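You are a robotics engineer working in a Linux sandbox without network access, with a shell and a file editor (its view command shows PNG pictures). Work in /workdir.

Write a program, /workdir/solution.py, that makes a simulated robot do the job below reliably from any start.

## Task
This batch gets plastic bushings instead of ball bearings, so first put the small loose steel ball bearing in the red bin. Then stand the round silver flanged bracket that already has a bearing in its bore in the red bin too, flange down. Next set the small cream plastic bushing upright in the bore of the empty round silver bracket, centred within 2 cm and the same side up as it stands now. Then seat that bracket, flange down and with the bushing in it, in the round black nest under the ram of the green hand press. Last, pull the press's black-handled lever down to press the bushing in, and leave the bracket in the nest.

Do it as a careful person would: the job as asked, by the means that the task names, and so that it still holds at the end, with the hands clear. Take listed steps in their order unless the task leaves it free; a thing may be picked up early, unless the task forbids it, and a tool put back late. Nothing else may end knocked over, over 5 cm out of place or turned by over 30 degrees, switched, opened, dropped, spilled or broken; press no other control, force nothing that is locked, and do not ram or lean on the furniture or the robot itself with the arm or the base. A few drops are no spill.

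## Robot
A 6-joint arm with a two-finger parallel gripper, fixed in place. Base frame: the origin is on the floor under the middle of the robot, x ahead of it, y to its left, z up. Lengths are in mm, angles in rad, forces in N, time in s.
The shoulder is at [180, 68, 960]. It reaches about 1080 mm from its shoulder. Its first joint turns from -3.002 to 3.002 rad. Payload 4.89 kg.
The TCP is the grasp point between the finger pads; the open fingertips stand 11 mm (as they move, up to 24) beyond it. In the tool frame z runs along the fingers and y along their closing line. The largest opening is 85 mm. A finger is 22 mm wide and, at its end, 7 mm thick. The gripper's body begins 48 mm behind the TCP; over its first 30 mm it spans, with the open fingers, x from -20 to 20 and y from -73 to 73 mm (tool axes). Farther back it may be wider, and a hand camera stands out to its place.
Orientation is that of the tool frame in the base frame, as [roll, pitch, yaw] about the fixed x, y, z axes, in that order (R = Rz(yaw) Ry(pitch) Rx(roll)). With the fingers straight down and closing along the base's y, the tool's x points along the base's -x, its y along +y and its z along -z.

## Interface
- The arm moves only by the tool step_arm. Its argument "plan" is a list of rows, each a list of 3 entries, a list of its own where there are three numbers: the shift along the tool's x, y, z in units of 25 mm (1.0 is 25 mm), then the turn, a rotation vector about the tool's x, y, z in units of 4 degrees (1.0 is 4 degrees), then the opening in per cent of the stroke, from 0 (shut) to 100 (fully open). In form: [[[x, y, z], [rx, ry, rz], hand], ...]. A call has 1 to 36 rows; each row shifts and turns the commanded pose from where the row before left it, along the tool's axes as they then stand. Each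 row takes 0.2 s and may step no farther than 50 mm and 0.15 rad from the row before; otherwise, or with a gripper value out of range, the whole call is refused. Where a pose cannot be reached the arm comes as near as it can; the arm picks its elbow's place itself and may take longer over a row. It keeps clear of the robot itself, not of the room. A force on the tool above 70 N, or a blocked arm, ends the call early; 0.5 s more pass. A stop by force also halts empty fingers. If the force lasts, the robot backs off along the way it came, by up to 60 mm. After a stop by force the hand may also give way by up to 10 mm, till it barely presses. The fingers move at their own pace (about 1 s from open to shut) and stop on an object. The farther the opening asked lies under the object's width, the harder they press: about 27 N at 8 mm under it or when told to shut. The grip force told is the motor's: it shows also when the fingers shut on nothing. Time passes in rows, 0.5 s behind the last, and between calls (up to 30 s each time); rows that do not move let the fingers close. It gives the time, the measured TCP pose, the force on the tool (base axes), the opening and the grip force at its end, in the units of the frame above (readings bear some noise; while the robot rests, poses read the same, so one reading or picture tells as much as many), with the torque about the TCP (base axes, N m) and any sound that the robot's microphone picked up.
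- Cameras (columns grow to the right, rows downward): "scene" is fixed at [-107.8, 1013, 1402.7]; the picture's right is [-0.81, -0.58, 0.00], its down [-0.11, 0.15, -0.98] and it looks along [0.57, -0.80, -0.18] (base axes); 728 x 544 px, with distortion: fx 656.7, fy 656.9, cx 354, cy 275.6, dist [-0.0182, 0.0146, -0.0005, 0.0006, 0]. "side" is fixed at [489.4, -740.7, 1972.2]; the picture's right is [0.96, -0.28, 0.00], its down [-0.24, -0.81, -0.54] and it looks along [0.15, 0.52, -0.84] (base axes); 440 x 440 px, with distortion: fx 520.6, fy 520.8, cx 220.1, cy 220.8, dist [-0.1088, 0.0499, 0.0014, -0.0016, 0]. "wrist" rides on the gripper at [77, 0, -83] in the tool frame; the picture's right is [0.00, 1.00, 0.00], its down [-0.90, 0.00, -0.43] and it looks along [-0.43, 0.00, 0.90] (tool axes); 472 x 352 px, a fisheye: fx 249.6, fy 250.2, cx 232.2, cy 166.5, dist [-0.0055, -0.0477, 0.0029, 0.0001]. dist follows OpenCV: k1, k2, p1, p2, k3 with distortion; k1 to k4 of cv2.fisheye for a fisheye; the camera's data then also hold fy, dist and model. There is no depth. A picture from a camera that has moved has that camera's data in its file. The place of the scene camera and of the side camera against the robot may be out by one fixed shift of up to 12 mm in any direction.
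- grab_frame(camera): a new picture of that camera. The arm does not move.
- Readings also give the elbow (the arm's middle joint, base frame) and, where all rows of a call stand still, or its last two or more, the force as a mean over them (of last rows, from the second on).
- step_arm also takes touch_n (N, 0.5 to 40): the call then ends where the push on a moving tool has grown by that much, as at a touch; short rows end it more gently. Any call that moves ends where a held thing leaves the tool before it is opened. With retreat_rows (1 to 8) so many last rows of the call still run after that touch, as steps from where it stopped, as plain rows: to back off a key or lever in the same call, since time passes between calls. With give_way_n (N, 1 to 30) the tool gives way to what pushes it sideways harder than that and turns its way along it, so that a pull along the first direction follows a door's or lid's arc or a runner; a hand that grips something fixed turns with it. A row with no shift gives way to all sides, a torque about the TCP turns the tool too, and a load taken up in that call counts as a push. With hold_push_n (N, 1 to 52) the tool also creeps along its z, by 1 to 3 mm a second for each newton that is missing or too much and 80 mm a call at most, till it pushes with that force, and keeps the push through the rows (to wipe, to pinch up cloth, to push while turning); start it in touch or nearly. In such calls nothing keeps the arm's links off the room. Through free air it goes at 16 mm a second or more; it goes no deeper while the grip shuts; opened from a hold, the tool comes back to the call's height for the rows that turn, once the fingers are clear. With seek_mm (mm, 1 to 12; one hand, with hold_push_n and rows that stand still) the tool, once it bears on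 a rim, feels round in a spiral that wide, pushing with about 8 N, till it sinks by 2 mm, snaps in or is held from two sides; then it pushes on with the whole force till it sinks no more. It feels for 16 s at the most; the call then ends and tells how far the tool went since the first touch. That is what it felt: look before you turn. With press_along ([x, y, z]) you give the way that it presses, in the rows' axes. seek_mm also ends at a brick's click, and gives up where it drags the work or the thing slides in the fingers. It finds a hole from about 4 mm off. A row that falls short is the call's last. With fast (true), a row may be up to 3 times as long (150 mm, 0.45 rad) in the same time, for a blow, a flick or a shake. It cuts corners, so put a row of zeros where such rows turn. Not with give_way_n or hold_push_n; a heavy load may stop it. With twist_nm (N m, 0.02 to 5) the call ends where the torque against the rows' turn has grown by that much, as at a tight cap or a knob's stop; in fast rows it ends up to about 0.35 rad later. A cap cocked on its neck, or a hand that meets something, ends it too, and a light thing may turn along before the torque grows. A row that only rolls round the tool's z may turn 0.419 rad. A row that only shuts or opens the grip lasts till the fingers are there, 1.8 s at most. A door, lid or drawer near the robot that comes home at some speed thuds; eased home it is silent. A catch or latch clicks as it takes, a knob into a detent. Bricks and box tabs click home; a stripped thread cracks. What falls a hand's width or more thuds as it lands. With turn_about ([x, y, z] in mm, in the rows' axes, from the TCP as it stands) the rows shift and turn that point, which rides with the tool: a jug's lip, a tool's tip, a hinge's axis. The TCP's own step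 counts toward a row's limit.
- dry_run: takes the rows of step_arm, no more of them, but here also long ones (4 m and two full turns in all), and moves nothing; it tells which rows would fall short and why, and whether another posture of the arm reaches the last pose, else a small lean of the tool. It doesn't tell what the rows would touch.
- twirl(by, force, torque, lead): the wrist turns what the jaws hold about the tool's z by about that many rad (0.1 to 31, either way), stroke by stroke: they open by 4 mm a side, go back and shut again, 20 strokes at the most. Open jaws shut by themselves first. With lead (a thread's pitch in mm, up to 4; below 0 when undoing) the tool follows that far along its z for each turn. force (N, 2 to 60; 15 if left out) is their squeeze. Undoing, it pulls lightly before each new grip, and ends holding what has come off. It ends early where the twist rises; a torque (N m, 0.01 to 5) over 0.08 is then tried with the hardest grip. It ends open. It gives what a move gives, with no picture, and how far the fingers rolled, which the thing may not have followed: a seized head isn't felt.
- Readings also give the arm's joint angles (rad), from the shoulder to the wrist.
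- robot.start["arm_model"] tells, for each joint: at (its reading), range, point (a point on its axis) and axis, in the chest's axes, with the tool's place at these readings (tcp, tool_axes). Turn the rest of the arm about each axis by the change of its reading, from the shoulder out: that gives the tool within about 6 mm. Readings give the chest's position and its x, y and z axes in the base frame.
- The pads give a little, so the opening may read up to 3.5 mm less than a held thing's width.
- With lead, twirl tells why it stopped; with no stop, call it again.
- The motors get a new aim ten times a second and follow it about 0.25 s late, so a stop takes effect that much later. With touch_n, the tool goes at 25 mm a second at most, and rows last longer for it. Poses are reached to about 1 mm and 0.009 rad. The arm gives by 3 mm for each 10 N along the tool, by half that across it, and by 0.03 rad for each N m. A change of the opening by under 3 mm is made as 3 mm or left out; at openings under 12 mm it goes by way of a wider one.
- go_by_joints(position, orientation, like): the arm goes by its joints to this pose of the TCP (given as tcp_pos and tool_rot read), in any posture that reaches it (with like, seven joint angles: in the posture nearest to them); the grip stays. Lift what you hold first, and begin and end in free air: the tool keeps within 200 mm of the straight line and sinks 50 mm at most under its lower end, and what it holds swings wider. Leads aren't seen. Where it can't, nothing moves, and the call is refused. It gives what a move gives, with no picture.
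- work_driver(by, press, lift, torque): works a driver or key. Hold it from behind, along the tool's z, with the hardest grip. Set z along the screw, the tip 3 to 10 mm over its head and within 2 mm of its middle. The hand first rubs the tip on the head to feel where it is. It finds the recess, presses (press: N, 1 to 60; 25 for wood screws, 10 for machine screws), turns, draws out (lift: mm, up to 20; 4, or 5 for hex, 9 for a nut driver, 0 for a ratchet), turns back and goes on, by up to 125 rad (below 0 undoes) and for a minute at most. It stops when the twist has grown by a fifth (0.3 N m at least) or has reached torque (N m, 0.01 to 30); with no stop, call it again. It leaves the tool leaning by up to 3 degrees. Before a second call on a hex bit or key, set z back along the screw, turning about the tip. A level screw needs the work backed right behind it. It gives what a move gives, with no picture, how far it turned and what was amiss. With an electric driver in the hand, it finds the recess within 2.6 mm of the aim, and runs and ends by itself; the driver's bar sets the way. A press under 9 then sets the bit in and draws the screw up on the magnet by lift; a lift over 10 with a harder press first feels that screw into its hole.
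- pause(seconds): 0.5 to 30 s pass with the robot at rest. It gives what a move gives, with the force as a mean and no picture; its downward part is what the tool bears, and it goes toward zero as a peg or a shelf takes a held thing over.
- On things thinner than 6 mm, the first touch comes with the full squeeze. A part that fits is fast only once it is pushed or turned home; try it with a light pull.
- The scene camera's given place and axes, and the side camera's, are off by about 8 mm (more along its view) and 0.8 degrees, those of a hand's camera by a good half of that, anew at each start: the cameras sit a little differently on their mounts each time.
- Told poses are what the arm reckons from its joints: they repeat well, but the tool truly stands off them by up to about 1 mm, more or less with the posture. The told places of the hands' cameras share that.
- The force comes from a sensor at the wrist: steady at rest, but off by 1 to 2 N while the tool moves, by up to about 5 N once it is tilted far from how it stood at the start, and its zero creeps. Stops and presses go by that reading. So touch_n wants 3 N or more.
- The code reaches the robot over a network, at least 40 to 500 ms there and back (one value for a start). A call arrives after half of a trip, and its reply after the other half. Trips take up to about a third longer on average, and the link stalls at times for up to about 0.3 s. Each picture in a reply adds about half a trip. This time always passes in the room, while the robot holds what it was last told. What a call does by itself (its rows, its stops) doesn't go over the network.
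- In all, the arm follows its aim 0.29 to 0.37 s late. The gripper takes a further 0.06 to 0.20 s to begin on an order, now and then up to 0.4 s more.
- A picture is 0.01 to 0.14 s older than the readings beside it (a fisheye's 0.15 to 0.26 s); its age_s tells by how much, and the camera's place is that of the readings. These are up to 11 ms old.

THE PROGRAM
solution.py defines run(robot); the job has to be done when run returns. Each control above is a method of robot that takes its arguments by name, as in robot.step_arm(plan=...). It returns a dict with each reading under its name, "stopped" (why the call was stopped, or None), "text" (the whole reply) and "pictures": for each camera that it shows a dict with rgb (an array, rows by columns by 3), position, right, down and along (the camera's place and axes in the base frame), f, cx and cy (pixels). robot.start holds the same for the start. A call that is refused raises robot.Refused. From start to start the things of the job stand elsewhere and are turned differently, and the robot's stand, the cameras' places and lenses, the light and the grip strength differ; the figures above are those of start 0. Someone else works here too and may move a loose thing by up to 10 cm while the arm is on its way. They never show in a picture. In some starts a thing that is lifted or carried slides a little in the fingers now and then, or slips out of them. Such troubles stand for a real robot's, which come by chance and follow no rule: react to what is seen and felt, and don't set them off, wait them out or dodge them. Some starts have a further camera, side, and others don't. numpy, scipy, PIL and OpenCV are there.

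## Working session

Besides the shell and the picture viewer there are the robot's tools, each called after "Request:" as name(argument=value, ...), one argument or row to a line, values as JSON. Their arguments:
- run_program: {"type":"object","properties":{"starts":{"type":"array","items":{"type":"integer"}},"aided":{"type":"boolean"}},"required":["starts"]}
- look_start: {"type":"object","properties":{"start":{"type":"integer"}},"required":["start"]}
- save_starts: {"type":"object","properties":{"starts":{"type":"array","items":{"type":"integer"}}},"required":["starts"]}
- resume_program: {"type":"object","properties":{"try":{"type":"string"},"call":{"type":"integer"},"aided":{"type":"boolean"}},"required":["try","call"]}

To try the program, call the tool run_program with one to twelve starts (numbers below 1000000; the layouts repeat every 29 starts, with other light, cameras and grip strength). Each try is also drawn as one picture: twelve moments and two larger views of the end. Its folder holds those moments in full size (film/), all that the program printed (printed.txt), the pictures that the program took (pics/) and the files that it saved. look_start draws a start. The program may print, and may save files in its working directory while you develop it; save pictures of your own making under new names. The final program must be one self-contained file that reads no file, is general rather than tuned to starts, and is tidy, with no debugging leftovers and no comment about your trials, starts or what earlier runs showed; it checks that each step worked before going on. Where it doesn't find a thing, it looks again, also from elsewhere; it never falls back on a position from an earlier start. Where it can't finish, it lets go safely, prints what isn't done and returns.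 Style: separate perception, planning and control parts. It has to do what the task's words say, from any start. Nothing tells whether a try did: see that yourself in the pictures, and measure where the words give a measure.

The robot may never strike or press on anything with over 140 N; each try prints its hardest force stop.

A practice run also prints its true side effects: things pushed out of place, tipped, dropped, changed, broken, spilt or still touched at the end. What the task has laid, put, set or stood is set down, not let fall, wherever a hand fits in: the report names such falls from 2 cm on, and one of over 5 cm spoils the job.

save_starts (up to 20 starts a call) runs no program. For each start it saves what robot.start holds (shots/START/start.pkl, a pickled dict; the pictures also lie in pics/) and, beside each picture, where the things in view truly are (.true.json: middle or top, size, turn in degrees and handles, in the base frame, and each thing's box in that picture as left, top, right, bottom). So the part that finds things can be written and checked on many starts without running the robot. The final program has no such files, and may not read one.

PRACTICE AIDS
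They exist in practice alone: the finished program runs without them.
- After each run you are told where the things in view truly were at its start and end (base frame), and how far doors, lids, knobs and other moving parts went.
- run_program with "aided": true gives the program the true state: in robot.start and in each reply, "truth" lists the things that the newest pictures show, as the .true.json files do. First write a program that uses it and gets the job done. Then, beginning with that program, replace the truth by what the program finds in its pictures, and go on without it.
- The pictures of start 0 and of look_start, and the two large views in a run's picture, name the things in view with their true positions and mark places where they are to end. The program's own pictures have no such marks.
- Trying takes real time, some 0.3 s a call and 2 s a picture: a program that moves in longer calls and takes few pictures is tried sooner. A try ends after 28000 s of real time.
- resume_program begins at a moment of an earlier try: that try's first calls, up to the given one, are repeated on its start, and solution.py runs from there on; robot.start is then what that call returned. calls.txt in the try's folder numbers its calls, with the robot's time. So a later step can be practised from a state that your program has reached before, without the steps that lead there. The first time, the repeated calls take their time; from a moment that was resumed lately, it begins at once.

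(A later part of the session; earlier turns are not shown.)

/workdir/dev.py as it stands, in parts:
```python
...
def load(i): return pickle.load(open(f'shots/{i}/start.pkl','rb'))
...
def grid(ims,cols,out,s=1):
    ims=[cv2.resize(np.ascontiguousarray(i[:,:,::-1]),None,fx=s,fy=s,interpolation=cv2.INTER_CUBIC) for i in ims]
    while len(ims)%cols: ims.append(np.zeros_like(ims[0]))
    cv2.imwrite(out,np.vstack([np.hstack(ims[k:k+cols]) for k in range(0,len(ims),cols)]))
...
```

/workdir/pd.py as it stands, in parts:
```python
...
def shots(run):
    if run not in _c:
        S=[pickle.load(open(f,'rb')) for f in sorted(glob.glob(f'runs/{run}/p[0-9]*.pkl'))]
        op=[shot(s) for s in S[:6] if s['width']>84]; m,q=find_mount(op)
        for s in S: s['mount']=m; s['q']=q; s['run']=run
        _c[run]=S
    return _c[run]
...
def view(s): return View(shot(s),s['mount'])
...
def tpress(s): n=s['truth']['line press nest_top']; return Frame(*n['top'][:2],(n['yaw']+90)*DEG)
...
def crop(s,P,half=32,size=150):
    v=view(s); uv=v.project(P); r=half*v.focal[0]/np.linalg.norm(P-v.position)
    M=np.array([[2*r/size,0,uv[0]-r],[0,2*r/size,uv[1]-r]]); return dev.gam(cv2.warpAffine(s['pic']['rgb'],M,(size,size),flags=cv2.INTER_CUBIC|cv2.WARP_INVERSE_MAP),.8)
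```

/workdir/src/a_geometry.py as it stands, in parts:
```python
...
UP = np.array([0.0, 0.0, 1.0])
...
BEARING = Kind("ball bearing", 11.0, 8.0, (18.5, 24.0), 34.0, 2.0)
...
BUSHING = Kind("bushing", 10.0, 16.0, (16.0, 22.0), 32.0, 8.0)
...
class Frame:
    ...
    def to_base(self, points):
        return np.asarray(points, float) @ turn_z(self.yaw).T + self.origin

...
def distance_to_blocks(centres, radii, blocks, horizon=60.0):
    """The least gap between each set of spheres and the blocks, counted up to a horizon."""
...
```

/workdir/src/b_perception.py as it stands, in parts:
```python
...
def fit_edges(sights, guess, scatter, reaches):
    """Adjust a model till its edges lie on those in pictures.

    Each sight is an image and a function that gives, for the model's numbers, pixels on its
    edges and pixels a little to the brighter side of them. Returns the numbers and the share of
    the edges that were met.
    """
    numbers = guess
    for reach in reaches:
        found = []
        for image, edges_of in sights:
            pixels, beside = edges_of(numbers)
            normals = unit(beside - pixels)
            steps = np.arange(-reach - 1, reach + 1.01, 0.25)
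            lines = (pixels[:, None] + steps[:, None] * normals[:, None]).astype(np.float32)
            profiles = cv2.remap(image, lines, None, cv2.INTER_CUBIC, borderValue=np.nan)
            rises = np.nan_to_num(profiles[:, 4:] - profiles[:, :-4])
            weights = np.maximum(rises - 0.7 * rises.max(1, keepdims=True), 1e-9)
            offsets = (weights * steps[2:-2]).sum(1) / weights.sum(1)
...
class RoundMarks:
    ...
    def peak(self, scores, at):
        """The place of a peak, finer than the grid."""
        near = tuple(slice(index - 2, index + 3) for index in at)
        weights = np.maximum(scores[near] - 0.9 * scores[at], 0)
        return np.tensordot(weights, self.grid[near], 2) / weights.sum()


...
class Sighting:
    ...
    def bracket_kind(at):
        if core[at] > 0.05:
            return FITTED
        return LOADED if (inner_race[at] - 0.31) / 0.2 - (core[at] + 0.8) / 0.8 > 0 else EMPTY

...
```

```bash
cd /workdir && cat src/d_control.py src/b_stub.py src/z_stub.py
```

```text
# ======================================================================================
# Control
# ======================================================================================

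MAX_ROWS, ROW_SHIFT, ROW_TURN = 36, 25.0, 4 * DEG
TRAVEL_STRIDE, CARRY_STRIDE, GUARDED_STRIDE, FEELING_STRIDE = 38.0, 24.0, 5.0, 1.5
DEAD_BAND, DEAD_TURN = 1.2, 0.006      # how far the arm may rest from the pose it was told
GUARD_FORCE, TOUCH_FORCE, PRESS_FORCE = 7.0, 4.0, 24.0
BIN_HOVER = 98.0
ATTEMPTS = 5


class Arm:
    """Drives the robot along paths, and keeps track of the pose that it was last told."""

    def __init__(self, robot):
        self.robot, self.reading = robot, robot.start
        self.told_position, self.told_axes = self.position, self.axes
        self.pose = make_pose(self.position, np.arctan2(-self.axes[1, 0], -self.axes[0, 0]))
        self.trim = np.zeros(3)
        self.opening = self.width

    @property
    def position(self):
        return np.array(self.reading["tcp_pos"], float)

    @property
    def axes(self):
        return Rotation.from_euler("xyz", self.reading["tool_rot"]).as_matrix()

    @property
    def width(self):
        return self.reading["gripper_width"]

    def send(self, poses, **options):
        """One call of the robot, with a row for each pose."""
        rows, grip = [], float(np.clip(100 * self.opening / STROKE, 0, 100))
        position, axes = self.told_position, self.told_axes
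        for target, turned in zip(poses[:, :3] + self.trim, tool_axes(poses)):
            turn = Rotation.from_matrix(axes.T @ turned).as_rotvec()
            shift = axes.T @ (target - position)
            rows.append([np.round(shift / ROW_SHIFT, 6).tolist(),
                         np.round(turn / ROW_TURN, 6).tolist(), grip])
            position, axes = target, turned
        try:
            self.reading = self.robot.step_arm(plan=rows, **options)
        except self.robot.Refused as refusal:
            raise Trouble(f"a move was refused: {refusal}") from refusal
        if self.reading["stopped"]:
            self.take_stock(sample_path([self.pose, *poses], 2.0, 0.01))
        else:
            self.pose = poses[-1]
            self.reckon(position, axes)
        return self.reading["stopped"]

    def reckon(self, position, axes):
        """Keep the told pose within the arm's dead band of the measured one."""
        slack = position - self.position
        twist = Rotation.from_matrix(self.axes.T @ axes).as_rotvec()
        band = DEAD_BAND + 0.3 * np.linalg.norm(self.reading["ft_force"])
        turn = DEAD_TURN + 0.03 * np.linalg.norm(self.reading["ft_torque"])
        self.told_position = self.position + unit(slack) * min(np.linalg.norm(slack), band)
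        twist = unit(twist) * min(np.linalg.norm(twist), turn)
        self.told_axes = self.axes @ Rotation.from_rotvec(twist).as_matrix()

    def take_stock(self, path):
        """After a stop, go on from where the tool got to."""
        self.told_position, self.told_axes, self.trim = self.position, self.axes, np.zeros(3)
        misses = (np.linalg.norm(path[:, :3] - self.position, axis=1)
                  + 200 * np.linalg.norm(tool_axes(path) - self.axes, axis=(1, 2)))
        self.pose = make_pose(self.position, *path[np.argmin(misses), 3:])

    def follow(self, corners, stride=TRAVEL_STRIDE, touch=None, smooth=False):
        """Move through the corners. With a touch force, tells whether a touch ended the move."""
        poses, corners = [self.pose], [self.pose, *corners]
        for start, end in zip(corners, corners[1:]):
            if np.abs(end - start).max() > 1e-6:
                poses.extend(sample_path([start, end], stride, 0.12)[1:])
                poses.extend([] if smooth else [end])
        poses = np.array([*poses, corners[-1]])
        options = {"touch_n": touch} if touch else {}
        for first in range(0, len(poses), MAX_ROWS):
            stopped = self.send(poses[first:first + MAX_ROWS], **options)
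            if stopped and touch and "as much as was asked" in stopped:
                return True
            if stopped:
                raise Trouble(stopped)
        return False

    def settle(self):
        """Take up what the arm falls short of its pose, for the moves that follow."""
        for _ in range(2):
            miss = self.pose[:3] - self.position
            if np.linalg.norm(miss[:2]) > 0.3:
                self.trim = np.clip(self.trim + miss * [1, 1, 0], -2.0, 2.0)
                self.follow([])

    def set_opening(self, opening):
        if abs(opening - self.opening) > 1:
            self.opening = opening
            self.send(self.pose[None])

    def picture(self):
        """A picture of the hand camera, taken when the arm has come to rest."""
        self.send(np.array([self.pose] * 2))
        return self.robot.grab_frame(camera="wrist")["pictures"]["wrist"]


@dataclass
class Hold:
    """A part in the fingers, and where its foot lies in the tool's frame."""
    kind: Kind
    in_hand: np.ndarray
    tilt: float


class Job:
    """The steps of the job. Each one checks its result and can be tried again."""

    def __init__(self, robot):
        self.arm, self.scene = Arm(robot), Scene()
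        self.planner = Planner(Kinematics(robot.start), self.scene)
        self.eyes = Eyes(robot.start, self.scene)
        self.hold = None
        self.binned = []

    # ---- moving and looking ----

    def travel(self, goal, without=()):
        """Go to a pose by a free way; the last stretch down is guarded."""
        arm, hold = self.arm, self.hold
        spheres = hand_spheres(arm.width)
        if hold:
            spheres = np.vstack([spheres, part_spheres(hold.kind, hold.tilt, hold.in_hand)])
        *free, goal = self.planner.way(arm.pose, goal, spheres, obstacles(self.scene, without))
        arm.trim = np.zeros(3)
        arm.follow(free, CARRY_STRIDE if hold else TRAVEL_STRIDE)
        if np.abs(goal - arm.pose).max() > 1e-6:
            self.approach(goal)
        self.check_hold()

    def approach(self, pose):
        """Move slowly through what should be free air."""
        start = self.arm.pose
        if self.arm.follow([pose], GUARDED_STRIDE, touch=GUARD_FORCE):
            self.arm.follow([start], 2 * GUARDED_STRIDE)
            raise Trouble("the hand met something")

    def look(self, tag=""):
        """Take a picture; each one also tells where the bin stands now."""
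        view = self.eyes.view(self.arm.picture(), self.arm.position, self.arm.axes, self.arm.width, tag)
        self.eyes.update_bin(view)
        return view

    def look_at(self, place, distance, tag="", **how):
        self.travel(self.planner.viewpoint(place, distance, self.arm.width, **how))
        return self.look(tag)

    def find_station(self):
        """Find the press, and with it the bench; then measure it from nearer and nearer."""
        self.arm.set_opening(STROKE)
        self.scene.press = self.eyes.rough_press()
        press = self.scene.press
        self.travel(make_pose(press.to_base([-200, 200, 1170]), press.yaw))
        views = [self.look("over")]
        nest = press.to_base([0, 0, NEST_Z])
        views.append(self.look_at(nest, 270, "nestA", steep=40 * DEG))
        views.append(self.look_at(nest, 270, "nestB", steep=35 * DEG, prefer=press.yaw - 60 * DEG))

    def survey(self):
        press = self.scene.press
        for v in (150, 340, 530):
            self.look_at(press.to_base([70, v, BENCH_Z]), 330, "survey", steep=20 * DEG)
        self.eyes.all_parts()
        for kind in (EMPTY, BUSHING, LOADED):
            self.inspect(kind)

    def inspect(self, kind):
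        """Measure a part from close by."""
        view = self.look_at(self.scene.parts[kind], 190, "close " + kind.label, steep=15 * DEG)
        self.scene.parts[kind] = self.eyes.measure(view, kind)

    # ---- taking and setting down ----

    def check_hold(self):
        hold = self.hold
        if hold and not hold.kind.widths[0] <= self.arm.width <= hold.kind.widths[1]:
            raise Trouble(f"the {hold.kind.label} is not held as it should be")

    def take(self, kind, merit_of_place, **how):
        """Look at a part, close in on it, look again, grip it and lift it."""
        arm, parts = self.arm, self.scene.parts
        self.inspect(kind)
        grasp = self.planner.grasp(kind, merit_of_place, **how)
        arm.set_opening(kind.opening)
        self.travel(shifted(grasp, HOVER * UP))
        foot = self.eyes.measure(self.look("hover " + kind.label), kind)
        change, parts[kind] = foot - parts[kind], foot
        if np.linalg.norm(change) > 4:
            raise Trouble(f"the {kind.label} has moved")
        grasp = shifted(arm.pose, change - HOVER * UP)
        arm.follow([shifted(grasp, HOVER * UP)])
        self.approach(grasp)
        in_hand = arm.axes.T @ (foot - arm.position) * [1, 0, 1]
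        arm.set_opening(0.0)
        self.hold = Hold(kind, in_hand, grasp[4])
        self.check_hold()
        arm.follow([shifted(grasp, 14 * UP)], GUARDED_STRIDE)
        self.check_hold()
        del parts[kind]
        self.look("held " + kind.label)

    def feel_down(self, pose, above, below):
        """Lower the held part till it touches; returns the height over the pose, or None."""
        near = shifted(pose, above * UP)
        touched = (self.arm.pose[2] > near[2] + 1
                   and self.arm.follow([near], GUARDED_STRIDE, touch=GUARD_FORCE)
                   or self.arm.follow([shifted(pose, -below * UP)], FEELING_STRIDE, TOUCH_FORCE))
        self.check_hold()
        return self.arm.position[2] - pose[2] if touched else None

    def let_go(self, foot):
        kind, self.hold = self.hold.kind, None
        self.arm.set_opening(kind.opening)
        self.scene.parts[kind] = foot

    # ---- the steps ----

    def put_in_bin(self, kind):
        planner, scene = self.planner, self.scene
        others = [scene.parts[other] for other in self.binned]
        if not self.hold:
            self.take(kind, lambda tilt: planner.bin_places(kind, tilt, None, others)[1].max())
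        poses, merits, spots = planner.bin_places(kind, self.hold.tilt, self.hold.in_hand, others)
        if np.isinf(merits.max()):
            raise Trouble("the hand has no room in the bin")
        pose, spot, planned = poses[np.argmax(merits)], spots[np.argmax(merits)], scene.bin
        self.travel(shifted(pose, BIN_HOVER * UP))
        self.look("bin " + kind.label)
        if np.linalg.norm(planned.to_local(spot) - scene.bin.to_local(spot)) > 4:
            raise Trouble("the bin has moved")
        above = self.arm.pose
        height = self.feel_down(shifted(above, -BIN_HOVER * UP), 10, 4)
        print("bin touch", height)
        if height is None or height > 12:
            self.arm.follow([above], CARRY_STRIDE)
            raise Trouble("the floor of the bin was not felt")
        self.let_go(spot)
        self.arm.follow([shifted(self.arm.pose, HOVER * UP)], GUARDED_STRIDE)
        self.look("inbin " + kind.label)
        self.arm.follow([above], CARRY_STRIDE)
        self.binned.append(kind)

    def fit_bushing(self):
        planner, parts = self.planner, self.scene.parts

        def places(tilt, in_hand=None):
            seat = parts[EMPTY] + BORE_FLOOR * UP
            return planner.best_headings(BUSHING, seat + 4 * UP, tilt, in_hand, (EMPTY,))

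        if not self.hold:
            self.take(BUSHING, lambda tilt: places(tilt)[1].max())
        poses, merits = places(self.hold.tilt, self.hold.in_hand)
        self.travel(shifted(poses[np.argmax(merits)], (HOVER + 8) * UP))
        foot = self.eyes.measure(self.look("bore"), EMPTY)
        change, parts[EMPTY] = foot - parts[EMPTY], foot
        if np.linalg.norm(change) > 4:
            raise Trouble("the empty bracket has moved")
        seated = shifted(self.arm.pose, change - (HOVER + 12) * UP)
        self.arm.follow([shifted(seated, HOVER * UP)])
        self.approach(shifted(seated, 19 * UP))
        self.arm.settle()
        self.look("bore2")
        height = self.feel_down(seated, 19, 2)
        print("bore touch", height)
        self.let_go(foot + BORE_FLOOR * UP)
        self.arm.follow([shifted(self.arm.pose, HOVER * UP)], GUARDED_STRIDE)
        self.look("fitted")
        del parts[BUSHING]

    def seat_bracket(self):
        arm = self.arm
        if not self.hold:
            self.take(EMPTY, lambda tilt: np.inf, tilts=(NEST_TILT / DEG,))
        before, over, seated = self.planner.nest_approach(self.hold.in_hand)
        self.travel(before)
        turns = (arm.pose - before) * [0, 0, 0, 1, 1, 1]
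        before, over, seated = before + turns, over + turns, seated + turns
        self.look("before")
        self.approach(over)
        arm.settle()
        self.look("overnest")
        height = self.feel_down(seated, NEST_RIM + 7, 3)
        print("nest touch", height)
        self.let_go(self.scene.press.to_base([0, 0, NEST_Z]))
        arm.follow([shifted(seated, 9 * UP), backed_off(shifted(seated, 9 * UP), 25), before], GUARDED_STRIDE)
        self.look("seated")
        self.look_at(self.scene.parts[EMPTY], 200, "seated2", steep=45 * DEG)

    def pull_lever(self):
        arm, angles = self.arm, np.linspace(0, LEVER_TRAVEL, 101)
        arc = self.planner.lever_arc(angles, *self.planner.lever_grip())
        arm.set_opening(HANDLE_OPENING)
        standoff = backed_off(arc[0], HANDLE_STANDOFF)
        self.travel(standoff)
        arc = arc + (arm.pose - standoff) * [0, 0, 0, 1, 1, 1]
        standoff = arm.pose
        self.look("lever")
        self.approach(arc[0])
        arm.set_opening(0.0)
        print("lever width", arm.width, arm.reading["ft_force"])
        for k in range(0, 80, 20):
            arm.follow(arc[k + 4:k + 21:4], CARRY_STRIDE, smooth=True)
        touched = arm.follow(arc[81:], 2.5, touch=PRESS_FORCE, smooth=True)
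        reached = int(np.argmin(np.linalg.norm(arc[:, :3] - arm.position, axis=1)))
        print("pressed", touched, reached, arm.width, arm.reading["ft_force"], self.eyes.lever(arm.reading))
        arm.follow([*arc[:reached][::-4], arc[0]], CARRY_STRIDE, smooth=True)
        arm.set_opening(HANDLE_OPENING)
        arm.follow([standoff], 2 * GUARDED_STRIDE)
        self.look_at(self.scene.parts[EMPTY], 250, "end", steep=45 * DEG)

    def recover(self):
        """After a trouble: let go of what is not held properly."""
        try:
            self.check_hold()
        except Trouble:
            kind = self.hold.kind
            print("LOST", kind.label, self.arm.width, self.arm.position)
            self.let_go(self.arm.position + self.arm.axes @ self.hold.in_hand)
            self.look("lost " + kind.label)
            self.scene.parts[kind] = self.eyes.measure(None, kind)

    def attempt(self, step, *arguments):
        for left in reversed(range(ATTEMPTS)):
            try:
                return step(*arguments)
            except Trouble as trouble:
                print(f"Trouble: {trouble}")
                if not left:
                    raise
                self.recover()


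def run(robot):
    job = Job(robot)
    steps = [("find the press", job.find_station),
             ("find the parts", job.survey),
             ("put the ball bearing in the bin", job.put_in_bin, BEARING),
             ("stand the loaded bracket in the bin", job.put_in_bin, LOADED),
             ("set the bushing in the empty bracket", job.fit_bushing),
             ("seat the bracket in the nest", job.seat_bracket),
             ("pull the lever", job.pull_lever)]
    for done, (_, *step) in enumerate(steps):
        try:
            job.attempt(*step)
        except Trouble:
            print("Not done: " + "; ".join(name for name, *_ in steps[done:]))
            return
    print("The job is done.")
import pickle
HAND_CAMERA = np.array([76.85, 0, -82.97])
NAMES=dict(zip(KINDS,('ball bearing','loaded bearing bracket','drive coupling','bearing bracket')))
TRUTH={}; LOG=[]
def note(r):
    seen=set()
    for t in r.get('truth',[]):
        n=t['name']+('_top' if 'top' in t else '')
        if n in seen or ('moves' in t and 'ball' in n): n+='_2'
        seen.add(n); TRUTH[n]=t
class Spy:
    def __init__(s,r): s.r=r; s.start=r.start; s.Refused=r.Refused; note(r.start)
    def step_arm(s,**k):
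        r=s.r.step_arm(**k); note(r); LOG.append(({a:b for a,b in r.items() if a not in('text','pictures')},len(k['plan']),k.get('touch_n'))); return r
    def grab_frame(s,**k):
        r=s.r.grab_frame(**k); note(r); return r
class Eyes:
    def __init__(s,start,scene): s.scene=scene; s.n=0; pickle.dump(start,open('start.pkl','wb'))
    def view(s,pic,position,axes,width,tag):
        pickle.dump(dict(pic=pic,position=position,axes=axes,width=width,tag=tag,truth=dict(TRUTH),call=len(LOG)),open('p%02d.pkl'%s.n,'wb')); s.n+=1
    def update_bin(s,view):
        b=TRUTH['red reject bin']; s.scene.bin=Frame(*b['centre'][:2],b['yaw']*DEG)
    def rough_press(s):
        n=TRUTH['line press nest_top']; f=Frame(*n['top'][:2],(n['yaw']+90)*DEG); s.update_bin(None)
        s.scene.tape=Frame(*f.to_base([30,-190,0])[:2],0); s.all_parts(); return f
    def all_parts(s):
        for k in KINDS:
            if NAMES[k] in TRUTH: s.scene.parts[k]=s.measure(None,k)
    def measure(s,view,k):
        t=TRUTH[NAMES[k]]
        if t['tilt']>10: print('TILTED',t)
        return np.array([*t['centre'][:2],t['foot_top_z'][0]],float)
    def lever(s,r): return [(t['name'],t['now']) for t in r['truth'] if 'now' in t and 'press' in t['name']]
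_run=run
def run(robot):
    try: _run(Spy(robot))
    finally: pickle.dump(LOG,open('log.pkl','wb'))
```

```bash
cd /workdir; cat pd.py t_parts.py t_plan.py t_bin.py
```

```text
import glob,pickle,sys,os,time,dev
for f in ('a_geometry','b_perception','c_planning'): exec(compile(open(f'src/{f}.py').read(),f,'exec'))
np.set_printoptions(suppress=True,precision=2,linewidth=170)
NAMES=dict(zip(KINDS,('ball bearing','loaded bearing bracket','drive coupling','bearing bracket')))
RUNS=sorted(os.path.dirname(f)[5:] for f in glob.glob('runs/*/p05.pkl'))
_c={}
def shots(run):
    if run not in _c:
        S=[pickle.load(open(f,'rb')) for f in sorted(glob.glob(f'runs/{run}/p[0-9]*.pkl'))]
        op=[shot(s) for s in S[:6] if s['width']>84]; m,q=find_mount(op)
        for s in S: s['mount']=m; s['q']=q; s['run']=run
        _c[run]=S
    return _c[run]
def shot(s): return Shot(s['pic'],s['position'],s['axes'],s['width'])
def view(s): return View(shot(s),s['mount'])
def startview(i):
    s=dev.load(i); return View(Shot(s['pictures']['wrist'],np.array(s['tcp_pos']),Rotation.from_euler('xyz',s['tool_rot']).as_matrix(),85.),np.zeros(6))
def startpress(i): R,o=dev.frame(i); return Frame(o[0],o[1],np.arctan2(R[1,0],R[0,0]))
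def foot(s,k):
    t=s['truth'].get(NAMES[k]); return None if t is None else np.array([*t['centre'][:2],t['foot_top_z'][0]],float)
def tpress(s): n=s['truth']['line press nest_top']; return Frame(*n['top'][:2],(n['yaw']+90)*DEG)
def tbin(s): b=s['truth']['red reject bin']; return Frame(*b['centre'][:2],b['yaw']*DEG)
def crop(s,P,half=32,size=150):
    v=view(s); uv=v.project(P); r=half*v.focal[0]/np.linalg.norm(P-v.position)
    M=np.array([[2*r/size,0,uv[0]-r],[0,2*r/size,uv[1]-r]]); return dev.gam(cv2.warpAffine(s['pic']['rgb'],M,(size,size),flags=cv2.INTER_CUBIC|cv2.WARP_INVERSE_MAP),.8)
from pd import *
for r in RUNS if len(sys.argv)<2 else [r for r in RUNS if r.startswith(sys.argv[1])]:
    S=shots(r); T=tpress(S[0]); best={}; false=[]; t0=time.time(); n=0
    for j,s in enumerate(S):
        if s['tag'][:5] not in('surve','close','hover') or s['tag']=='hover empty bracket': continue
        sc=Scene(T,tbin(s)); v=view(s); n+=1
        if s['tag']=='survey': mid=v.places(v.centre+[0,-10],750.); reach=230
        else: k=[k for k in KINDS if s['tag'].endswith(k.label)][0]; mid=foot(s,k)*[1,1,0]+750*UP; reach=115 if s['tag'][0]=='c' else 25
        for p in find_parts(v,mid,reach,obstacles(sc),.22):
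            if not over_bench(T,p.foot): continue
            near=[k for k in KINDS if foot(s,k) is not None and np.linalg.norm(foot(s,k)-p.foot)<6]
            if p.kind in near or (p.kind is FITTED and len(near)==2): best.setdefault((s['tag'][:2],p.kind.label[:3]),[]).append(round(p.score*100))
            else: false.append((j,s['tag'][:2],p.kind.label[:3],round(p.score*100),[k.label[:3] for k in near] or T.to_local(p.foot)[:2].round().tolist()))
    print(r,'%.1fs'%((time.time()-t0)/n),' '.join('%s.%s:%d-%d'%(*k,min(v),max(v)) for k,v in sorted(best.items())),'FALSE',false,flush=True)
import dev,time,sys,pickle
exec(open('src/a_geometry.py').read()); HAND_CAMERA=np.array([76.85,0,-82.97]); exec(open('src/c_planning.py').read())
np.set_printoptions(suppress=True,precision=2,linewidth=170)
def scene_of(i):
    T=dev.truth(i); R,o=dev.frame(i); s=Scene(); s.press=Frame(o[0],o[1],np.arctan2(R[1,0],R[0,0]))
    b=T['red reject bin']; s.bin=Frame(*b['centre'][:2],b['yaw']*DEG); s.tape=Frame(*s.press.to_base([30,-200 if i%29==16 else -170,0])[:2],0)
    for k,n in zip(KINDS,('ball bearing','loaded bearing bracket','drive coupling','bearing bracket')): s.parts[k]=np.array([*T[n]['centre'][:2],750.])
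    return s
if __name__=='__main__':
    st=dev.load(0); K=Kinematics(st); print({k:v for k,v in vars(K).items() if k!='limits'})
    print(K.solve(np.array([make_pose(st['tcp_pos'],0),make_pose([682.4,-434.6,1339.9],0,60*DEG)]))[0],st['joint angles'],[-1.037,0.281,1.222,2.227,0.73,-0.703])
    for i in range(29):
        t0=time.time(); st=dev.load(i); s=scene_of(i); P=Planner(Kinematics(st),s); cur=make_pose(st['tcp_pos'],0); out=[]
        def d(p,k): return '(h%d t%d g%d)'%(wrap(p[3]-s.press.yaw)/DEG,round(p[4]/DEG),P.room(p,hand_spheres(k.opening),obstacles(s,(k,EMPTY) if k is BUSHING else (k,)))[0])
        def go(p,sp,wo=(),**k):
            global cur
            w=P.way(cur,p,sp,obstacles(s,wo,**k)); out.append('w%d'%(P.length(w)-np.linalg.norm(cur[:3]-p[:3]))); cur=w[-1]
        try:
            go(make_pose(s.press.to_base([-300,120,1200]),s.press.yaw),hand_spheres(85))
            for k in (BEARING,LOADED):
                g=P.grasp(k,lambda t:P.bin_places(k,t)[1].max()); go(shifted(g,HOVER*UP),hand_spheres(k.opening),(k,)); out.append(d(g,k))
                ps,m,sp=P.bin_places(k,g[4]); j=m.argmax(); go(shifted(ps[j],95*UP),np.vstack([hand_spheres(28),part_spheres(k,g[4],grip_point(k,g[4]))]),(k,)); s.parts[k]=sp[j]; out.append(d(ps[j],k))
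            k=BUSHING; b=s.parts[EMPTY]+7*UP
            g=P.grasp(k,lambda t:P.best_headings(k,b,t,without=(EMPTY,))[1].max()); go(shifted(g,HOVER*UP),hand_spheres(k.opening),(k,)); out.append(d(g,k)); del s.parts[k]
            ps,m=P.best_headings(k,b,g[4],without=(EMPTY,)); out.append(d(ps[m.argmax()],k))
            k=EMPTY; g=P.grasp(k,lambda t:100,tilts=(45,)); go(shifted(g,HOVER*UP),hand_spheres(k.opening),(k,)); out.append(d(g,k))
            a=P.nest_approach(grip_point(k,g[4])); go(a[0],np.vstack([hand_spheres(28),part_spheres(k,g[4],grip_point(k,g[4]))]),(k,)); out.append(d(a[2],k))
            g=P.lever_grip(); arc=P.lever_arc(np.linspace(0,LEVER_TRAVEL,11),*g); go(backed_off(arc[0],75),hand_spheres(60)); out.append('lever %d %d %d g%d'%(round(g[0]/DEG),round(g[1]/DEG),g[2],P.room_along(arc,hand_spheres(60),obstacles(s,lever=False))))
        except Trouble as e: out.append('TROUBLE '+str(e))
        print(i,' '.join(out),'%.0fs'%(time.time()-t0),flush=True)
from pd import *
def d(a,b): return np.r_[b.to_local(a.origin)[:2],wrap(2*(a.yaw-b.yaw))/2/DEG]
for r in RUNS if len(sys.argv)<2 else [r for r in RUNS if r.startswith(sys.argv[1])]:
    S=shots(r); T=tpress(S[0]); E=[]; none=[]; bad=[]; con=[]
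    for n,s in enumerate(S):
        B=BinOutline(view(s),T); f=B.fit()
        if B.contradicts(tbin(s)): con.append((n,s['tag']))
        if s['tag'][:4]=='bin ' and not B.confirms(tbin(s)): none.append(n)
        if f is None: continue
        e=d(f,tbin(s)); E.append(e)
        if np.abs(e).max()>4: bad.append((n,s['tag'],e.round().tolist()))
    print(r,len(E),len(S),np.abs(E).mean(0),'unconfirmed',none,'contra',con,bad,flush=True)
```

View /workdir/start0/pics/000_scene.png

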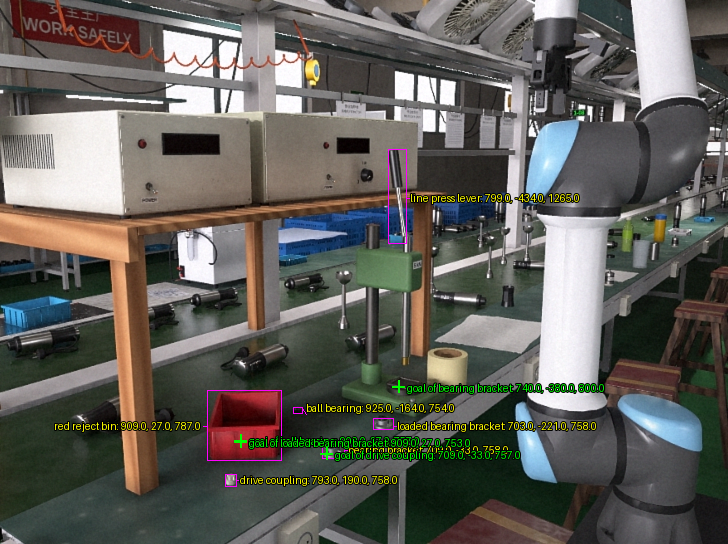

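```bash
cd /workdir && cat dev.py lg.py mont.py; ls runs; ls runs/010_start5 | head -60; python - <<'E'
from pd import *
for j,s in enumerate(shots('010_start5')): print(j,s['tag'],s['call'],round(s['width'],1),end=' | ')
E
```

```text
import pickle, json, glob, numpy as np, cv2
def load(i): return pickle.load(open(f'shots/{i}/start.pkl','rb'))
def truth(i):
    T={}
    for f in glob.glob(f'shots/{i}/pics/*.true.json'):
        for t in json.load(open(f))['things']:
            T[t['name']+('_top' if 'top' in t else '')]=t
    return T
def frame(i):
    T=truth(i); n=np.array(T['line press nest_top']['top']); a=np.radians(T['line press nest_top']['yaw']+90)
    R=np.array([[np.cos(a),-np.sin(a),0],[np.sin(a),np.cos(a),0],[0,0,1]])
    return R,np.array([n[0],n[1],0.])
def K(p): return np.array([[p['f'],0,p['cx']],[0,p['fy'],p['cy']],[0,0,1.]])
def Rc(p): return np.array([p['right'],p['down'],p['along']])
def proj(p,P):
    P=np.atleast_2d(np.asarray(P,float)); c=(P-np.array(p['position']))@Rc(p).T
    if p['model']=='fisheye':
        r=np.hypot(c[:,0],c[:,1]); th=np.arctan2(r,c[:,2]); k=p['dist']
        d=th*(1+k[0]*th**2+k[1]*th**4+k[2]*th**6+k[3]*th**8)/np.maximum(r,1e-9)
        return np.c_[p['cx']+p['f']*d*c[:,0],p['cy']+p['fy']*d*c[:,1]]
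    return cv2.projectPoints(c,np.zeros(3),np.zeros(3),K(p),np.array(p['dist'],float))[0][:,0]
def ray(p,uv):
    uv=np.array(uv,float).reshape(-1,1,2)
    if p['model']=='fisheye': n=cv2.fisheye.undistortPoints(uv,K(p),np.array(p['dist'],float))[:,0]
    else: n=cv2.undistortPoints(uv,K(p),np.array(p['dist'],float))[:,0]
    d=np.c_[n,np.ones(len(n))]@Rc(p); return d/np.linalg.norm(d,axis=1,keepdims=True)
def inroom(i,p):
    R,o=frame(i); q=dict(p); q['position']=R.T@(np.array(p['position'])-o)
    for k in('right','down','along'): q[k]=R.T@np.array(p[k])
    return q
def tri(obs):
    A=np.zeros((3,3));b=np.zeros(3)
    for p,uv in obs:
        d=ray(p,uv)[0]; M=np.eye(3)-np.outer(d,d); A+=M; b+=M@p['position']
    X=np.linalg.solve(A,b); return X.round(0),[np.round(proj(p,X)[0]-uv,1).tolist() for p,uv in obs]
def pk(run,n):
    r=pickle.load(open(f'runs/{run}/{n}.pkl','rb')); return list(r['pictures'].values())[0]
def grid(ims,cols,out,s=1):
    ims=[cv2.resize(np.ascontiguousarray(i[:,:,::-1]),None,fx=s,fy=s,interpolation=cv2.INTER_CUBIC) for i in ims]
    while len(ims)%cols: ims.append(np.zeros_like(ims[0]))
    cv2.imwrite(out,np.vstack([np.hstack(ims[k:k+cols]) for k in range(0,len(ims),cols)]))
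def planeview(p,o,ex,ey,xr,yr,s,step=20,img=None):
    xs=np.arange(xr[0],xr[1],1/s); ys=np.arange(yr[0],yr[1],1/s)
    X,Y=np.meshgrid(xs,ys); P=np.array(o,float)+X.reshape(-1,1)*np.array(ex)+Y.reshape(-1,1)*np.array(ey)
    uv=proj(p,P).astype(np.float32).reshape(*X.shape,2)
    im=cv2.remap(p['rgb'] if img is None else img,uv[...,0],uv[...,1],cv2.INTER_CUBIC)
    if step:
        for x in range(-2000,2000,step):
            if xr[0]<=x<xr[1]:
                c=int((x-xr[0])*s); im[::4,c]=(255,255,0); cv2.putText(im,str(x),(c+1,10),0,0.35,(255,0,0),1)
            if yr[0]<=x<yr[1]:
                c=int((x-yr[0])*s); im[c,::4]=(255,255,0); cv2.putText(im,str(x),(0,c-1),0,0.35,(255,0,0),1)
    return im
from scipy.spatial.transform import Rotation as Rot
def corr(p,x):
    q=dict(p); R=Rc(p); q['position']=np.array(p['position'])+R.T@x[:3]
    R2=Rot.from_rotvec(np.radians(x[3:6])).as_matrix().T@R
    q['right'],q['down'],q['along']=R2; return q
def intool(run,n):
    r=pickle.load(open(f'runs/{run}/{n}.pkl','rb')); p=r['pictures']['wrist']; t,R,w=r['pose']; q=dict(p)
    q['position']=R.T@(np.array(p['position'])-t)
    for k in('right','down','along'): q[k]=R.T@np.array(p[k])
    return q
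def cv(i,k): return inroom(i,corr(pk(f'007_start{i}','c%02d'%k),np.load(f'cal_{i}.npy')))
def gam(im,g=.7): return (255*(im/255.)**g).astype(np.uint8)
import pickle,sys,numpy as np
from scipy.spatial.transform import Rotation as Rot
np.set_printoptions(suppress=True,precision=1,linewidth=170)
def show(run,name,a,b):
    L=pickle.load(open(f'runs/{run}/log.pkl','rb'))
    for k,(r,n,t) in list(enumerate(L))[a:b]:
        T=[x for x in r.get('truth',[]) if x['name']==name and 'moves' not in x]
        s=''
        if T: s=str(T[0]['centre'])+' tilt %s'%T[0]['tilt']+' inhand '+str(Rot.from_euler('xyz',r['tool_rot']).as_matrix().T@(np.array(T[0]['centre'])-r['tcp_pos']))
        print(k,r['t'],n,t,r['tcp_pos'],r['gripper_width'],r['ft_force'],s,(r['stopped'] or '')[:45])
if __name__=='__main__': show(sys.argv[1],sys.argv[2],int(sys.argv[3]),int(sys.argv[4]))
import pickle, numpy as np, cv2
def load(i): return pickle.load(open(f'shots/{i}/start.pkl','rb'))
for cam,cols,ids in (('wrist',4,[0,1,6,11,15,16,23,24,8,18,19,27]),('scene',2,[15,16,23,24]),('side',4,[0,1,6,11,15,16,23,24,8,18,19,27])):
    ims=[]
    for i in ids:
        p=load(i)['pictures'][cam]; im=p['rgb'][:,:,::-1].copy()
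        print(i,cam,im.shape,p['position'],p['along'],p['f'],p['dist'])
        H,W={'wrist':(352,472),'scene':(544,728),'side':(440,440)}[cam]
        im=cv2.resize(im,(W,H))
        cv2.putText(im,str(i),(5,20),0,0.7,(0,255,255),2); ims.append(im)
    cv2.imwrite(f'v/m_{cam}.png',np.vstack([np.hstack(ims[k:k+cols]) for k in range(0,len(ims),cols)]))
003_start0
004_start24
005_start29
006_start29
007_start1
007_start11
007_start19
007_start29
007_start6
007_start8
008_start0
009_start1
010_start15
010_start16
010_start19
010_start23
010_start25
010_start5
calls.txt
film
film.png
log.pkl
p00.pkl
p01.pkl
p02.pkl
p03.pkl
p04.pkl
p05.pkl
p06.pkl
p07.pkl
p08.pkl
p09.pkl
p10.pkl
p11.pkl
p12.pkl
p13.pkl
p14.pkl
p15.pkl
p16.pkl
p17.pkl
p18.pkl
p19.pkl
p20.pkl
p21.pkl
p22.pkl
p23.pkl
p24.pkl
p25.pkl
p26.pkl
p27.pkl
p28.pkl
p29.pkl
p30.pkl
p31.pkl
p32.pkl
p33.pkl
p34.pkl
p35.pkl
p36.pkl
p37.pkl
p38.pkl
p39.pkl
p40.pkl
pics
printed.txt
solution.py
start.pkl
0 over 2 85.2 | 1 nestA 4 85.2 | 2 nestB 6 85.2 | 3 survey 8 85.2 | 4 survey 10 85.2 | 5 survey 12 85.2 | 6 close empty bracket 14 85.2 | 7 close bushing 16 85.2 | 8 close loaded bracket 18 85.2 | 9 close ball bearing 20 85.2 | 10 hover ball bearing 23 34.4 | 11 held ball bearing 28 20.8 | 12 bin ball bearing 30 20.8 | 13 inbin ball bearing 35 34.0 | 14 close loaded bracket 38 34.0 | 15 hover loaded bracket 41 42.0 | 16 lost loaded bracket 47 42.0 | 17 close loaded bracket 49 42.0 | 18 hover loaded bracket 51 42.0 | 19 held loaded bracket 56 30.8 | 20 bin loaded bracket 59 30.8 | 21 inbin loaded bracket 64 42.0 | 22 close bushing 67 42.0 | 23 hover bushing 70 31.6 | 24 held bushing 75 20.0 | 25 lost bushing 78 32.0 | 26 close bushing 80 32.0 | 27 hover bushing 82 32.0 | 28 held bushing 87 19.2 | 29 bore 89 18.8 | 30 bore2 94 18.8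 | 31 fitted 98 32.4 | 32 close empty bracket 100 32.4 | 33 hover empty bracket 103 42.4 | 34 held empty bracket 108 28.8 | 35 before 110 28.8 | 36 overnest 114 28.8 | 37 seated 118 41.6 | 38 seated2 120 41.6 | 39 lever 123 55.6 | 40 end 135 56.0 | 
```

```bash
cd /workdir && python - <<'E'
from pd import *
S=shots('010_start5')
for k,t in S[-1]['truth'].items():
    if 'press' in k or 'goal' in str(t): print(k,{a:b for a,b in t.items() if a not in('box',)})
for r in ['009_start1','010_start5','010_start19']:
    L=pickle.load(open(f'runs/{r}/log.pkl','rb'))
    print(r)
    for rr,n,t in L[-10:-3]:
        T={(x['name']):x for x in rr['truth']}
        print(n,t,rr['gripper_width'],rr['ft_force'],[(x['name'][-6:],x['now']) for x in rr['truth'] if 'now' in x and 'press' in x['name']],[(T[k]['centre'][2],T[k]['tilt']) for k in('bearing bracket','drive coupling') if k in T])
ims=[]
for r in ['009_start1','010_start5','010_start19']:
    for s in shots(r):
        if s['tag'] in('nestA','before','overnest','seated','seated2','end'): ims.append(crop(s,tpress(s).to_base([0,0,805]),55,200))
dev.grid(ims,6,'v/a.png')
E
```

```text
line press nest_top {'name': 'line press nest', 'top': [790.0, -380.0, 800.0], 'size': [54.0, 54.0], 'yaw': -90.0}
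line press lever {'name': 'line press lever', 'centre': [849.0, -434.0, 1265.0], 'handles': [[864.0, -435.0, 1350.0]], 'moves': 'turns', 'axis': [0.0, -1.0, 0.0], 'pivot': [820.0, -380.0, 1100.0], 'now': -0.0, 'shut_open': [0.0, 100.0]}
line press ram {'name': 'line press ram', 'centre': [790.0, -380.0, 1025.0], 'moves': 'slides', 'axis': [0.0, 0.0, -1.0], 'now': 0.0, 'shut_open': [0.0, 40.0]}
009_start1
7 None 27.2 [0.6, -2.5, 2.9] [(' lever', 19.4), ('ss ram', 7.8)] [(808.0, 0), (812.0, 0)]
7 None 27.6 [-0.2, -1.0, 3.1] [(' lever', 39.2), ('ss ram', 15.7)] [(808.0, 0), (812.0, 0)]
7 None 27.6 [-3.7, -0.6, 5.8] [(' lever', 59.2), ('ss ram', 23.7)] [(808.0, 0), (812.0, 0)]
7 None 27.6 [-5.7, 0.8, 4.3] [(' lever', 79.1), ('ss ram', 31.6)] [(808.0, 0), (812.0, 0)]
36 18.0 27.6 [-3.6, 0.1, 12.1] [(' lever', 87.1), ('ss ram', 34.8)] [(808.0, 0), (811.0, 0)]
25 None 27.2 [-1.1, -3.7, -5.0] [(' lever', 0.4), ('ss ram', 0.2)] [(808.0, 0), (812.0, 0)]
1 None 56.0 [-0.4, -0.2, 0.0] [(' lever', -0.0), ('ss ram', 0.0)] [(808.0, 0), (812.0, 0)]
010_start5
7 None 27.2 [0.1, -1.7, -1.0] [(' lever', 19.8), ('ss ram', 7.9)] [(808.0, 0), (812.0, 0)]
7 None 27.2 [0.2, -2.6, -1.6] [(' lever', 39.6), ('ss ram', 15.8)] [(808.0, 0), (812.0, 0)]
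7 None 27.2 [-0.6, -1.6, -0.2] [(' lever', 59.6), ('ss ram', 23.8)] [(808.0, 0), (812.0, 0)]
7 None 27.2 [-0.9, -0.1, 0.8] [(' lever', 79.6), ('ss ram', 31.8)] [(808.0, 0), (812.0, 0)]
36 24.0 27.6 [0.3, -1.3, 18.8] [(' lever', 93.4), ('ss ram', 37.4)] [(806.0, 4), (809.0, 0)]
27 None 27.2 [-0.9, -6.5, 5.1] [(' lever', 1.3), ('ss ram', 0.5)] [(808.0, 0), (812.0, 0)]
1 None 56.0 [-4.0, -2.1, -0.6] [(' lever', -0.0), ('ss ram', 0.0)] [(808.0, 0), (812.0, 0)]
010_start19
7 None 27.3 [5.4, -1.5, 7.2] [(' lever', 39.7), ('ss ram', 15.9)] [(808.0, 0), (812.0, 0)]
7 None 27.3 [4.1, -2.4, 8.6] [(' lever', 59.5), ('ss ram', 23.8)] [(808.0, 0), (812.0, 0)]
7 None 27.7 [2.6, -3.1, 9.1] [(' lever', 79.3), ('ss ram', 31.7)] [(808.0, 0), (812.0, 0)]
36 24.0 27.7 [2.3, -2.9, 29.3] [(' lever', 95.6), ('ss ram', 38.3)] [(806.0, 5), (808.0, 0)]
6 24.0 28.1 [3.8, -1.3, 40.2] [(' lever', 96.7), ('ss ram', 38.7)] [(805.0, 5), (808.0, 0)]
27 None 27.3 [4.3, -1.7, 11.5] [(' lever', 0.0), ('ss ram', 0.0)] [(808.0, 0), (812.0, 0)]
1 None 56.2 [1.3, -0.8, 4.5] [(' lever', -0.0), ('ss ram', 0.0)] [(808.0, 0), (812.0, 0)]
```

View /workdir/v/a.png

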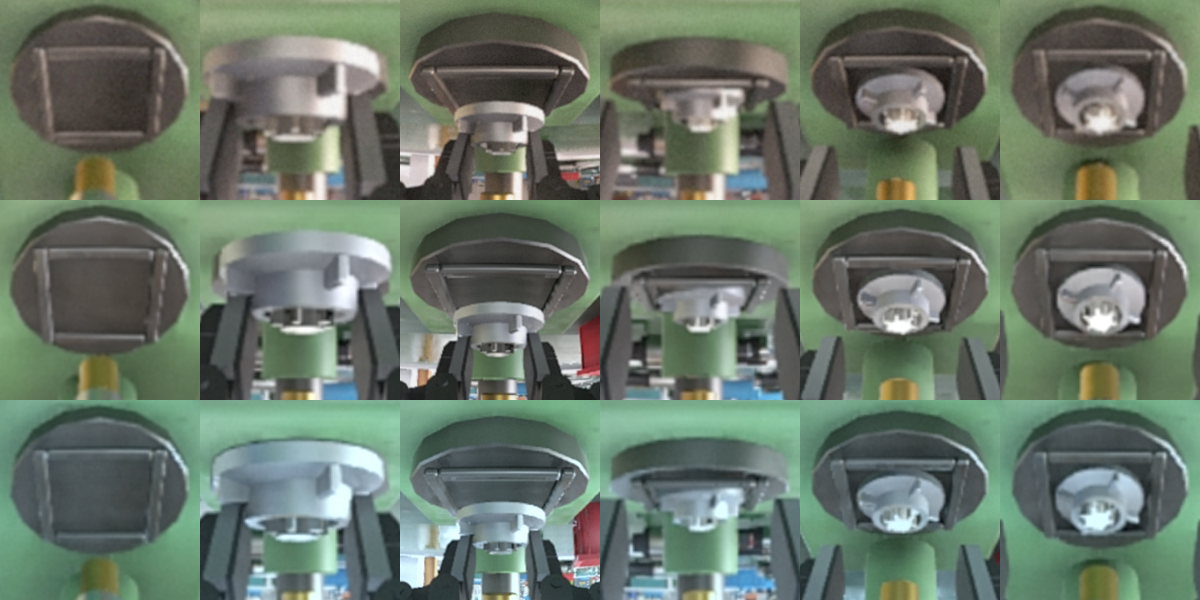

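```bash
cd /workdir && python - <<'E'
import re
s=open('src/b_perception.py').read()
a=s.index('    found = []\n    open_ = np.linalg.norm(marks.grid - middle')
s=s[:a]+'''    def kind_at(at):
        if bracket[at] < scores[at]:
            return BEARING if bearing[at] > bushing[at] else BUSHING
        return bracket_kind(at)

    found = []
    bracket *= flange > least
    scores = np.maximum(bracket, np.maximum(bearing, bushing) * (bracket < 0.4))
    peaks = (scores > least) & (scores == cv2.dilate(scores, np.ones((5, 5))))
    peaks &= np.linalg.norm(marks.grid - middle, axis=2) <= reach
    for at in sorted(zip(*np.nonzero(peaks)), key=lambda at: -scores[at]):
        kind, foot = kind_at(at), marks.peak(scores, at)
        sight = np.linspace(foot + 8 * UP, view.position, 40)[None]
        if (distance_to_blocks(sight, np.zeros(1), blocks)[0] > 2
                and all(np.linalg.norm(foot - other.foot) > 0.8 * (other.kind.radius + kind.radius)
                        for other in found)):
            found.append(Sighting(kind, foot, float(scores[at])))
    return found
'''
open('src/b_perception.py','w').write(s)
E
(python t_parts.py 00 > /tmp/a.txt &  python t_parts.py 010 > /tmp/b.txt; wait; cat /tmp/a.txt /tmp/b.txt)
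```

```text
008_start0 0.5s cl.bal:60-60 cl.bra:70-70 cl.bus:67-70 cl.emp:72-72 cl.loa:64-65 ho.bal:53-53 ho.bus:57-57 ho.loa:65-65 su.bal:63-63 su.bus:58-58 su.emp:56-62 su.loa:52-60 FALSE [(3, 'su', 'bus', 45, [-79.0, 142.0]), (4, 'su', 'bal', 29, [158.0, 512.0]), (4, 'su', 'emp', 28, [110.0, 468.0]), (4, 'su', 'bal', 26, [50.0, 554.0]), (5, 'su', 'bus', 27, [213.0, 339.0]), (5, 'su', 'bra', 27, [214.0, 642.0]), (5, 'su', 'bus', 26, [187.0, 361.0]), (5, 'su', 'emp', 23, [108.0, 398.0]), (8, 'cl', 'bus', 40, [-80.0, 143.0]), (14, 'cl', 'bus', 41, [-80.0, 142.0])]
009_start1 0.5s cl.bal:60-64 cl.bra:67-67 cl.bus:63-64 cl.emp:72-72 cl.loa:58-60 ho.bal:62-67 ho.bus:59-59 ho.loa:48-48 su.bal:41-58 su.bus:26-59 su.emp:60-60 su.loa:43-51 FALSE [(3, 'su', 'bus', 39, [-78.0, 142.0]), (3, 'su', 'bus', 25, [216.0, 327.0]), (3, 'su', 'bus', 25, [189.0, 304.0]), (3, 'su', 'bus', 22, [189.0, 285.0]), (4, 'su', 'bal', 52, ['emp']), (4, 'su', 'emp', 28, [28.0, 303.0]), (4, 'su', 'bal', 22, [50.0, 569.0]), (5, 'su', 'bal', 23, [101.0, 362.0])]
010_start15 0.5s cl.bal:56-56 cl.bra:62-62 cl.bus:46-62 cl.emp:64-67 cl.loa:69-70 ho.bal:59-59 ho.bus:58-58 ho.loa:69-69 su.bal:40-40 su.bus:51-65 su.emp:60-65 su.loa:56-65 FALSE [(3, 'su', 'bus', 39, [-79.0, 143.0]), (3, 'su', 'bus', 29, [209.0, 329.0]), (3, 'su', 'bus', 24, [184.0, 289.0]), (3, 'su', 'bal', 23, [181.0, -10.0]), (3, 'su', 'bus', 22, [185.0, 306.0]), (4, 'su', 'bal', 26, [125.0, 298.0]), (6, 'cl', 'bus', 33, [-79.0, 148.0]), (7, 'cl', 'bal', 70, [-43.0, 351.0]), (25, 'cl', 'bus', 34, [-79.0, 146.0])]
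010_start16 0.5s cl.bal:62-68 cl.bra:68-68 cl.bus:67-68 cl.emp:61-63 cl.loa:71-71 ho.bal:70-70 ho.bus:56-56 ho.loa:58-58 su.bal:45-56 su.bus:55-70 su.emp:54-59 FALSE [(3, 'su', 'bus', 37, [-78.0, 142.0]), (4, 'su', 'bal', 28, [97.0, 258.0]), (11, 'cl', 'bus', 29, [-80.0, 149.0]), (21, 'cl', 'bal', 23, [20.0, 396.0])]
010_start19 0.5s cl.bal:68-68 cl.bra:70-70 cl.bus:61-62 cl.emp:74-74 cl.loa:72-73 ho.bal:65-65 ho.bus:55-55 ho.loa:71-71 su.bal:57-57 su.bus:49-65 su.emp:60-66 su.loa:63-63 FALSE [(3, 'su', 'bus', 40, [-79.0, 142.0]), (3, 'su', 'bal', 23, [181.0, -9.0]), (4, 'su', 'bal', 23, [213.0, 155.0]), (8, 'cl', 'bus', 40, [-79.0, 141.0]), (14, 'cl', 'bus', 38, [-79.0, 141.0])]
010_start23 0.5s cl.bal:65-65 cl.bus:65-66 cl.emp:63-64 cl.loa:64-70 ho.bal:71-71 ho.bus:60-60 ho.loa:64-64 su.bal:48-55 su.bus:45-64 su.emp:59-62 su.loa:46-46 FALSE [(3, 'su', 'bus', 40, [-80.0, 143.0]), (4, 'su', 'bra', 39, ['loa']), (5, 'su', 'bus', 37, [180.0, 379.0]), (5, 'su', 'bus', 27, [179.0, 361.0]), (5, 'su', 'bus', 27, [209.0, 337.0]), (5, 'su', 'emp', 23, [251.0, 481.0]), (6, 'cl', 'bus', 22, [158.0, 186.0]), (9, 'cl', 'bus', 32, [-83.0, 145.0]), (14, 'cl', 'bus', 28, [73.0, 161.0])]
010_start25 0.5s cl.bal:61-61 cl.bra:65-65 cl.bus:58-61 cl.emp:66-66 cl.loa:65-70 ho.bal:70-70 ho.bus:51-51 ho.loa:57-57 su.bal:37-37 su.bus:56-59 su.emp:52-59 FALSE [(3, 'su', 'emp', 39, ['loa']), (3, 'su', 'bus', 38, [-78.0, 142.0]), (4, 'su', 'bal', 27, [179.0, 360.0]), (4, 'su', 'emp', 22, [232.0, 229.0]), (25, 'cl', 'bus', 32, [119.0, 316.0])]
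010_start5 0.5s cl.bal:53-66 cl.bra:70-70 cl.bus:69-77 cl.emp:72-72 cl.loa:68-71 ho.bal:72-72 ho.bus:55-57 ho.loa:64-64 su.bal:60-60 su.bus:75-75 su.emp:57-60 FALSE [(3, 'su', 'emp', 65, ['loa']), (3, 'su', 'bal', 38, [156.0, 356.0]), (3, 'su', 'bal', 23, [75.0, 183.0]), (4, 'su', 'bus', 30, [198.0, 164.0]), (4, 'su', 'bus', 29, [171.0, 206.0]), (4, 'su', 'bus', 27, [170.0, 188.0]), (4, 'su', 'bal', 24, [106.0, 279.0]), (4, 'su', 'bal', 24, [-32.0, 517.0]), (4, 'su', 'bal', 22, [244.0, 251.0]), (26, 'cl', 'bra', 23, [84.0, 475.0])]
```

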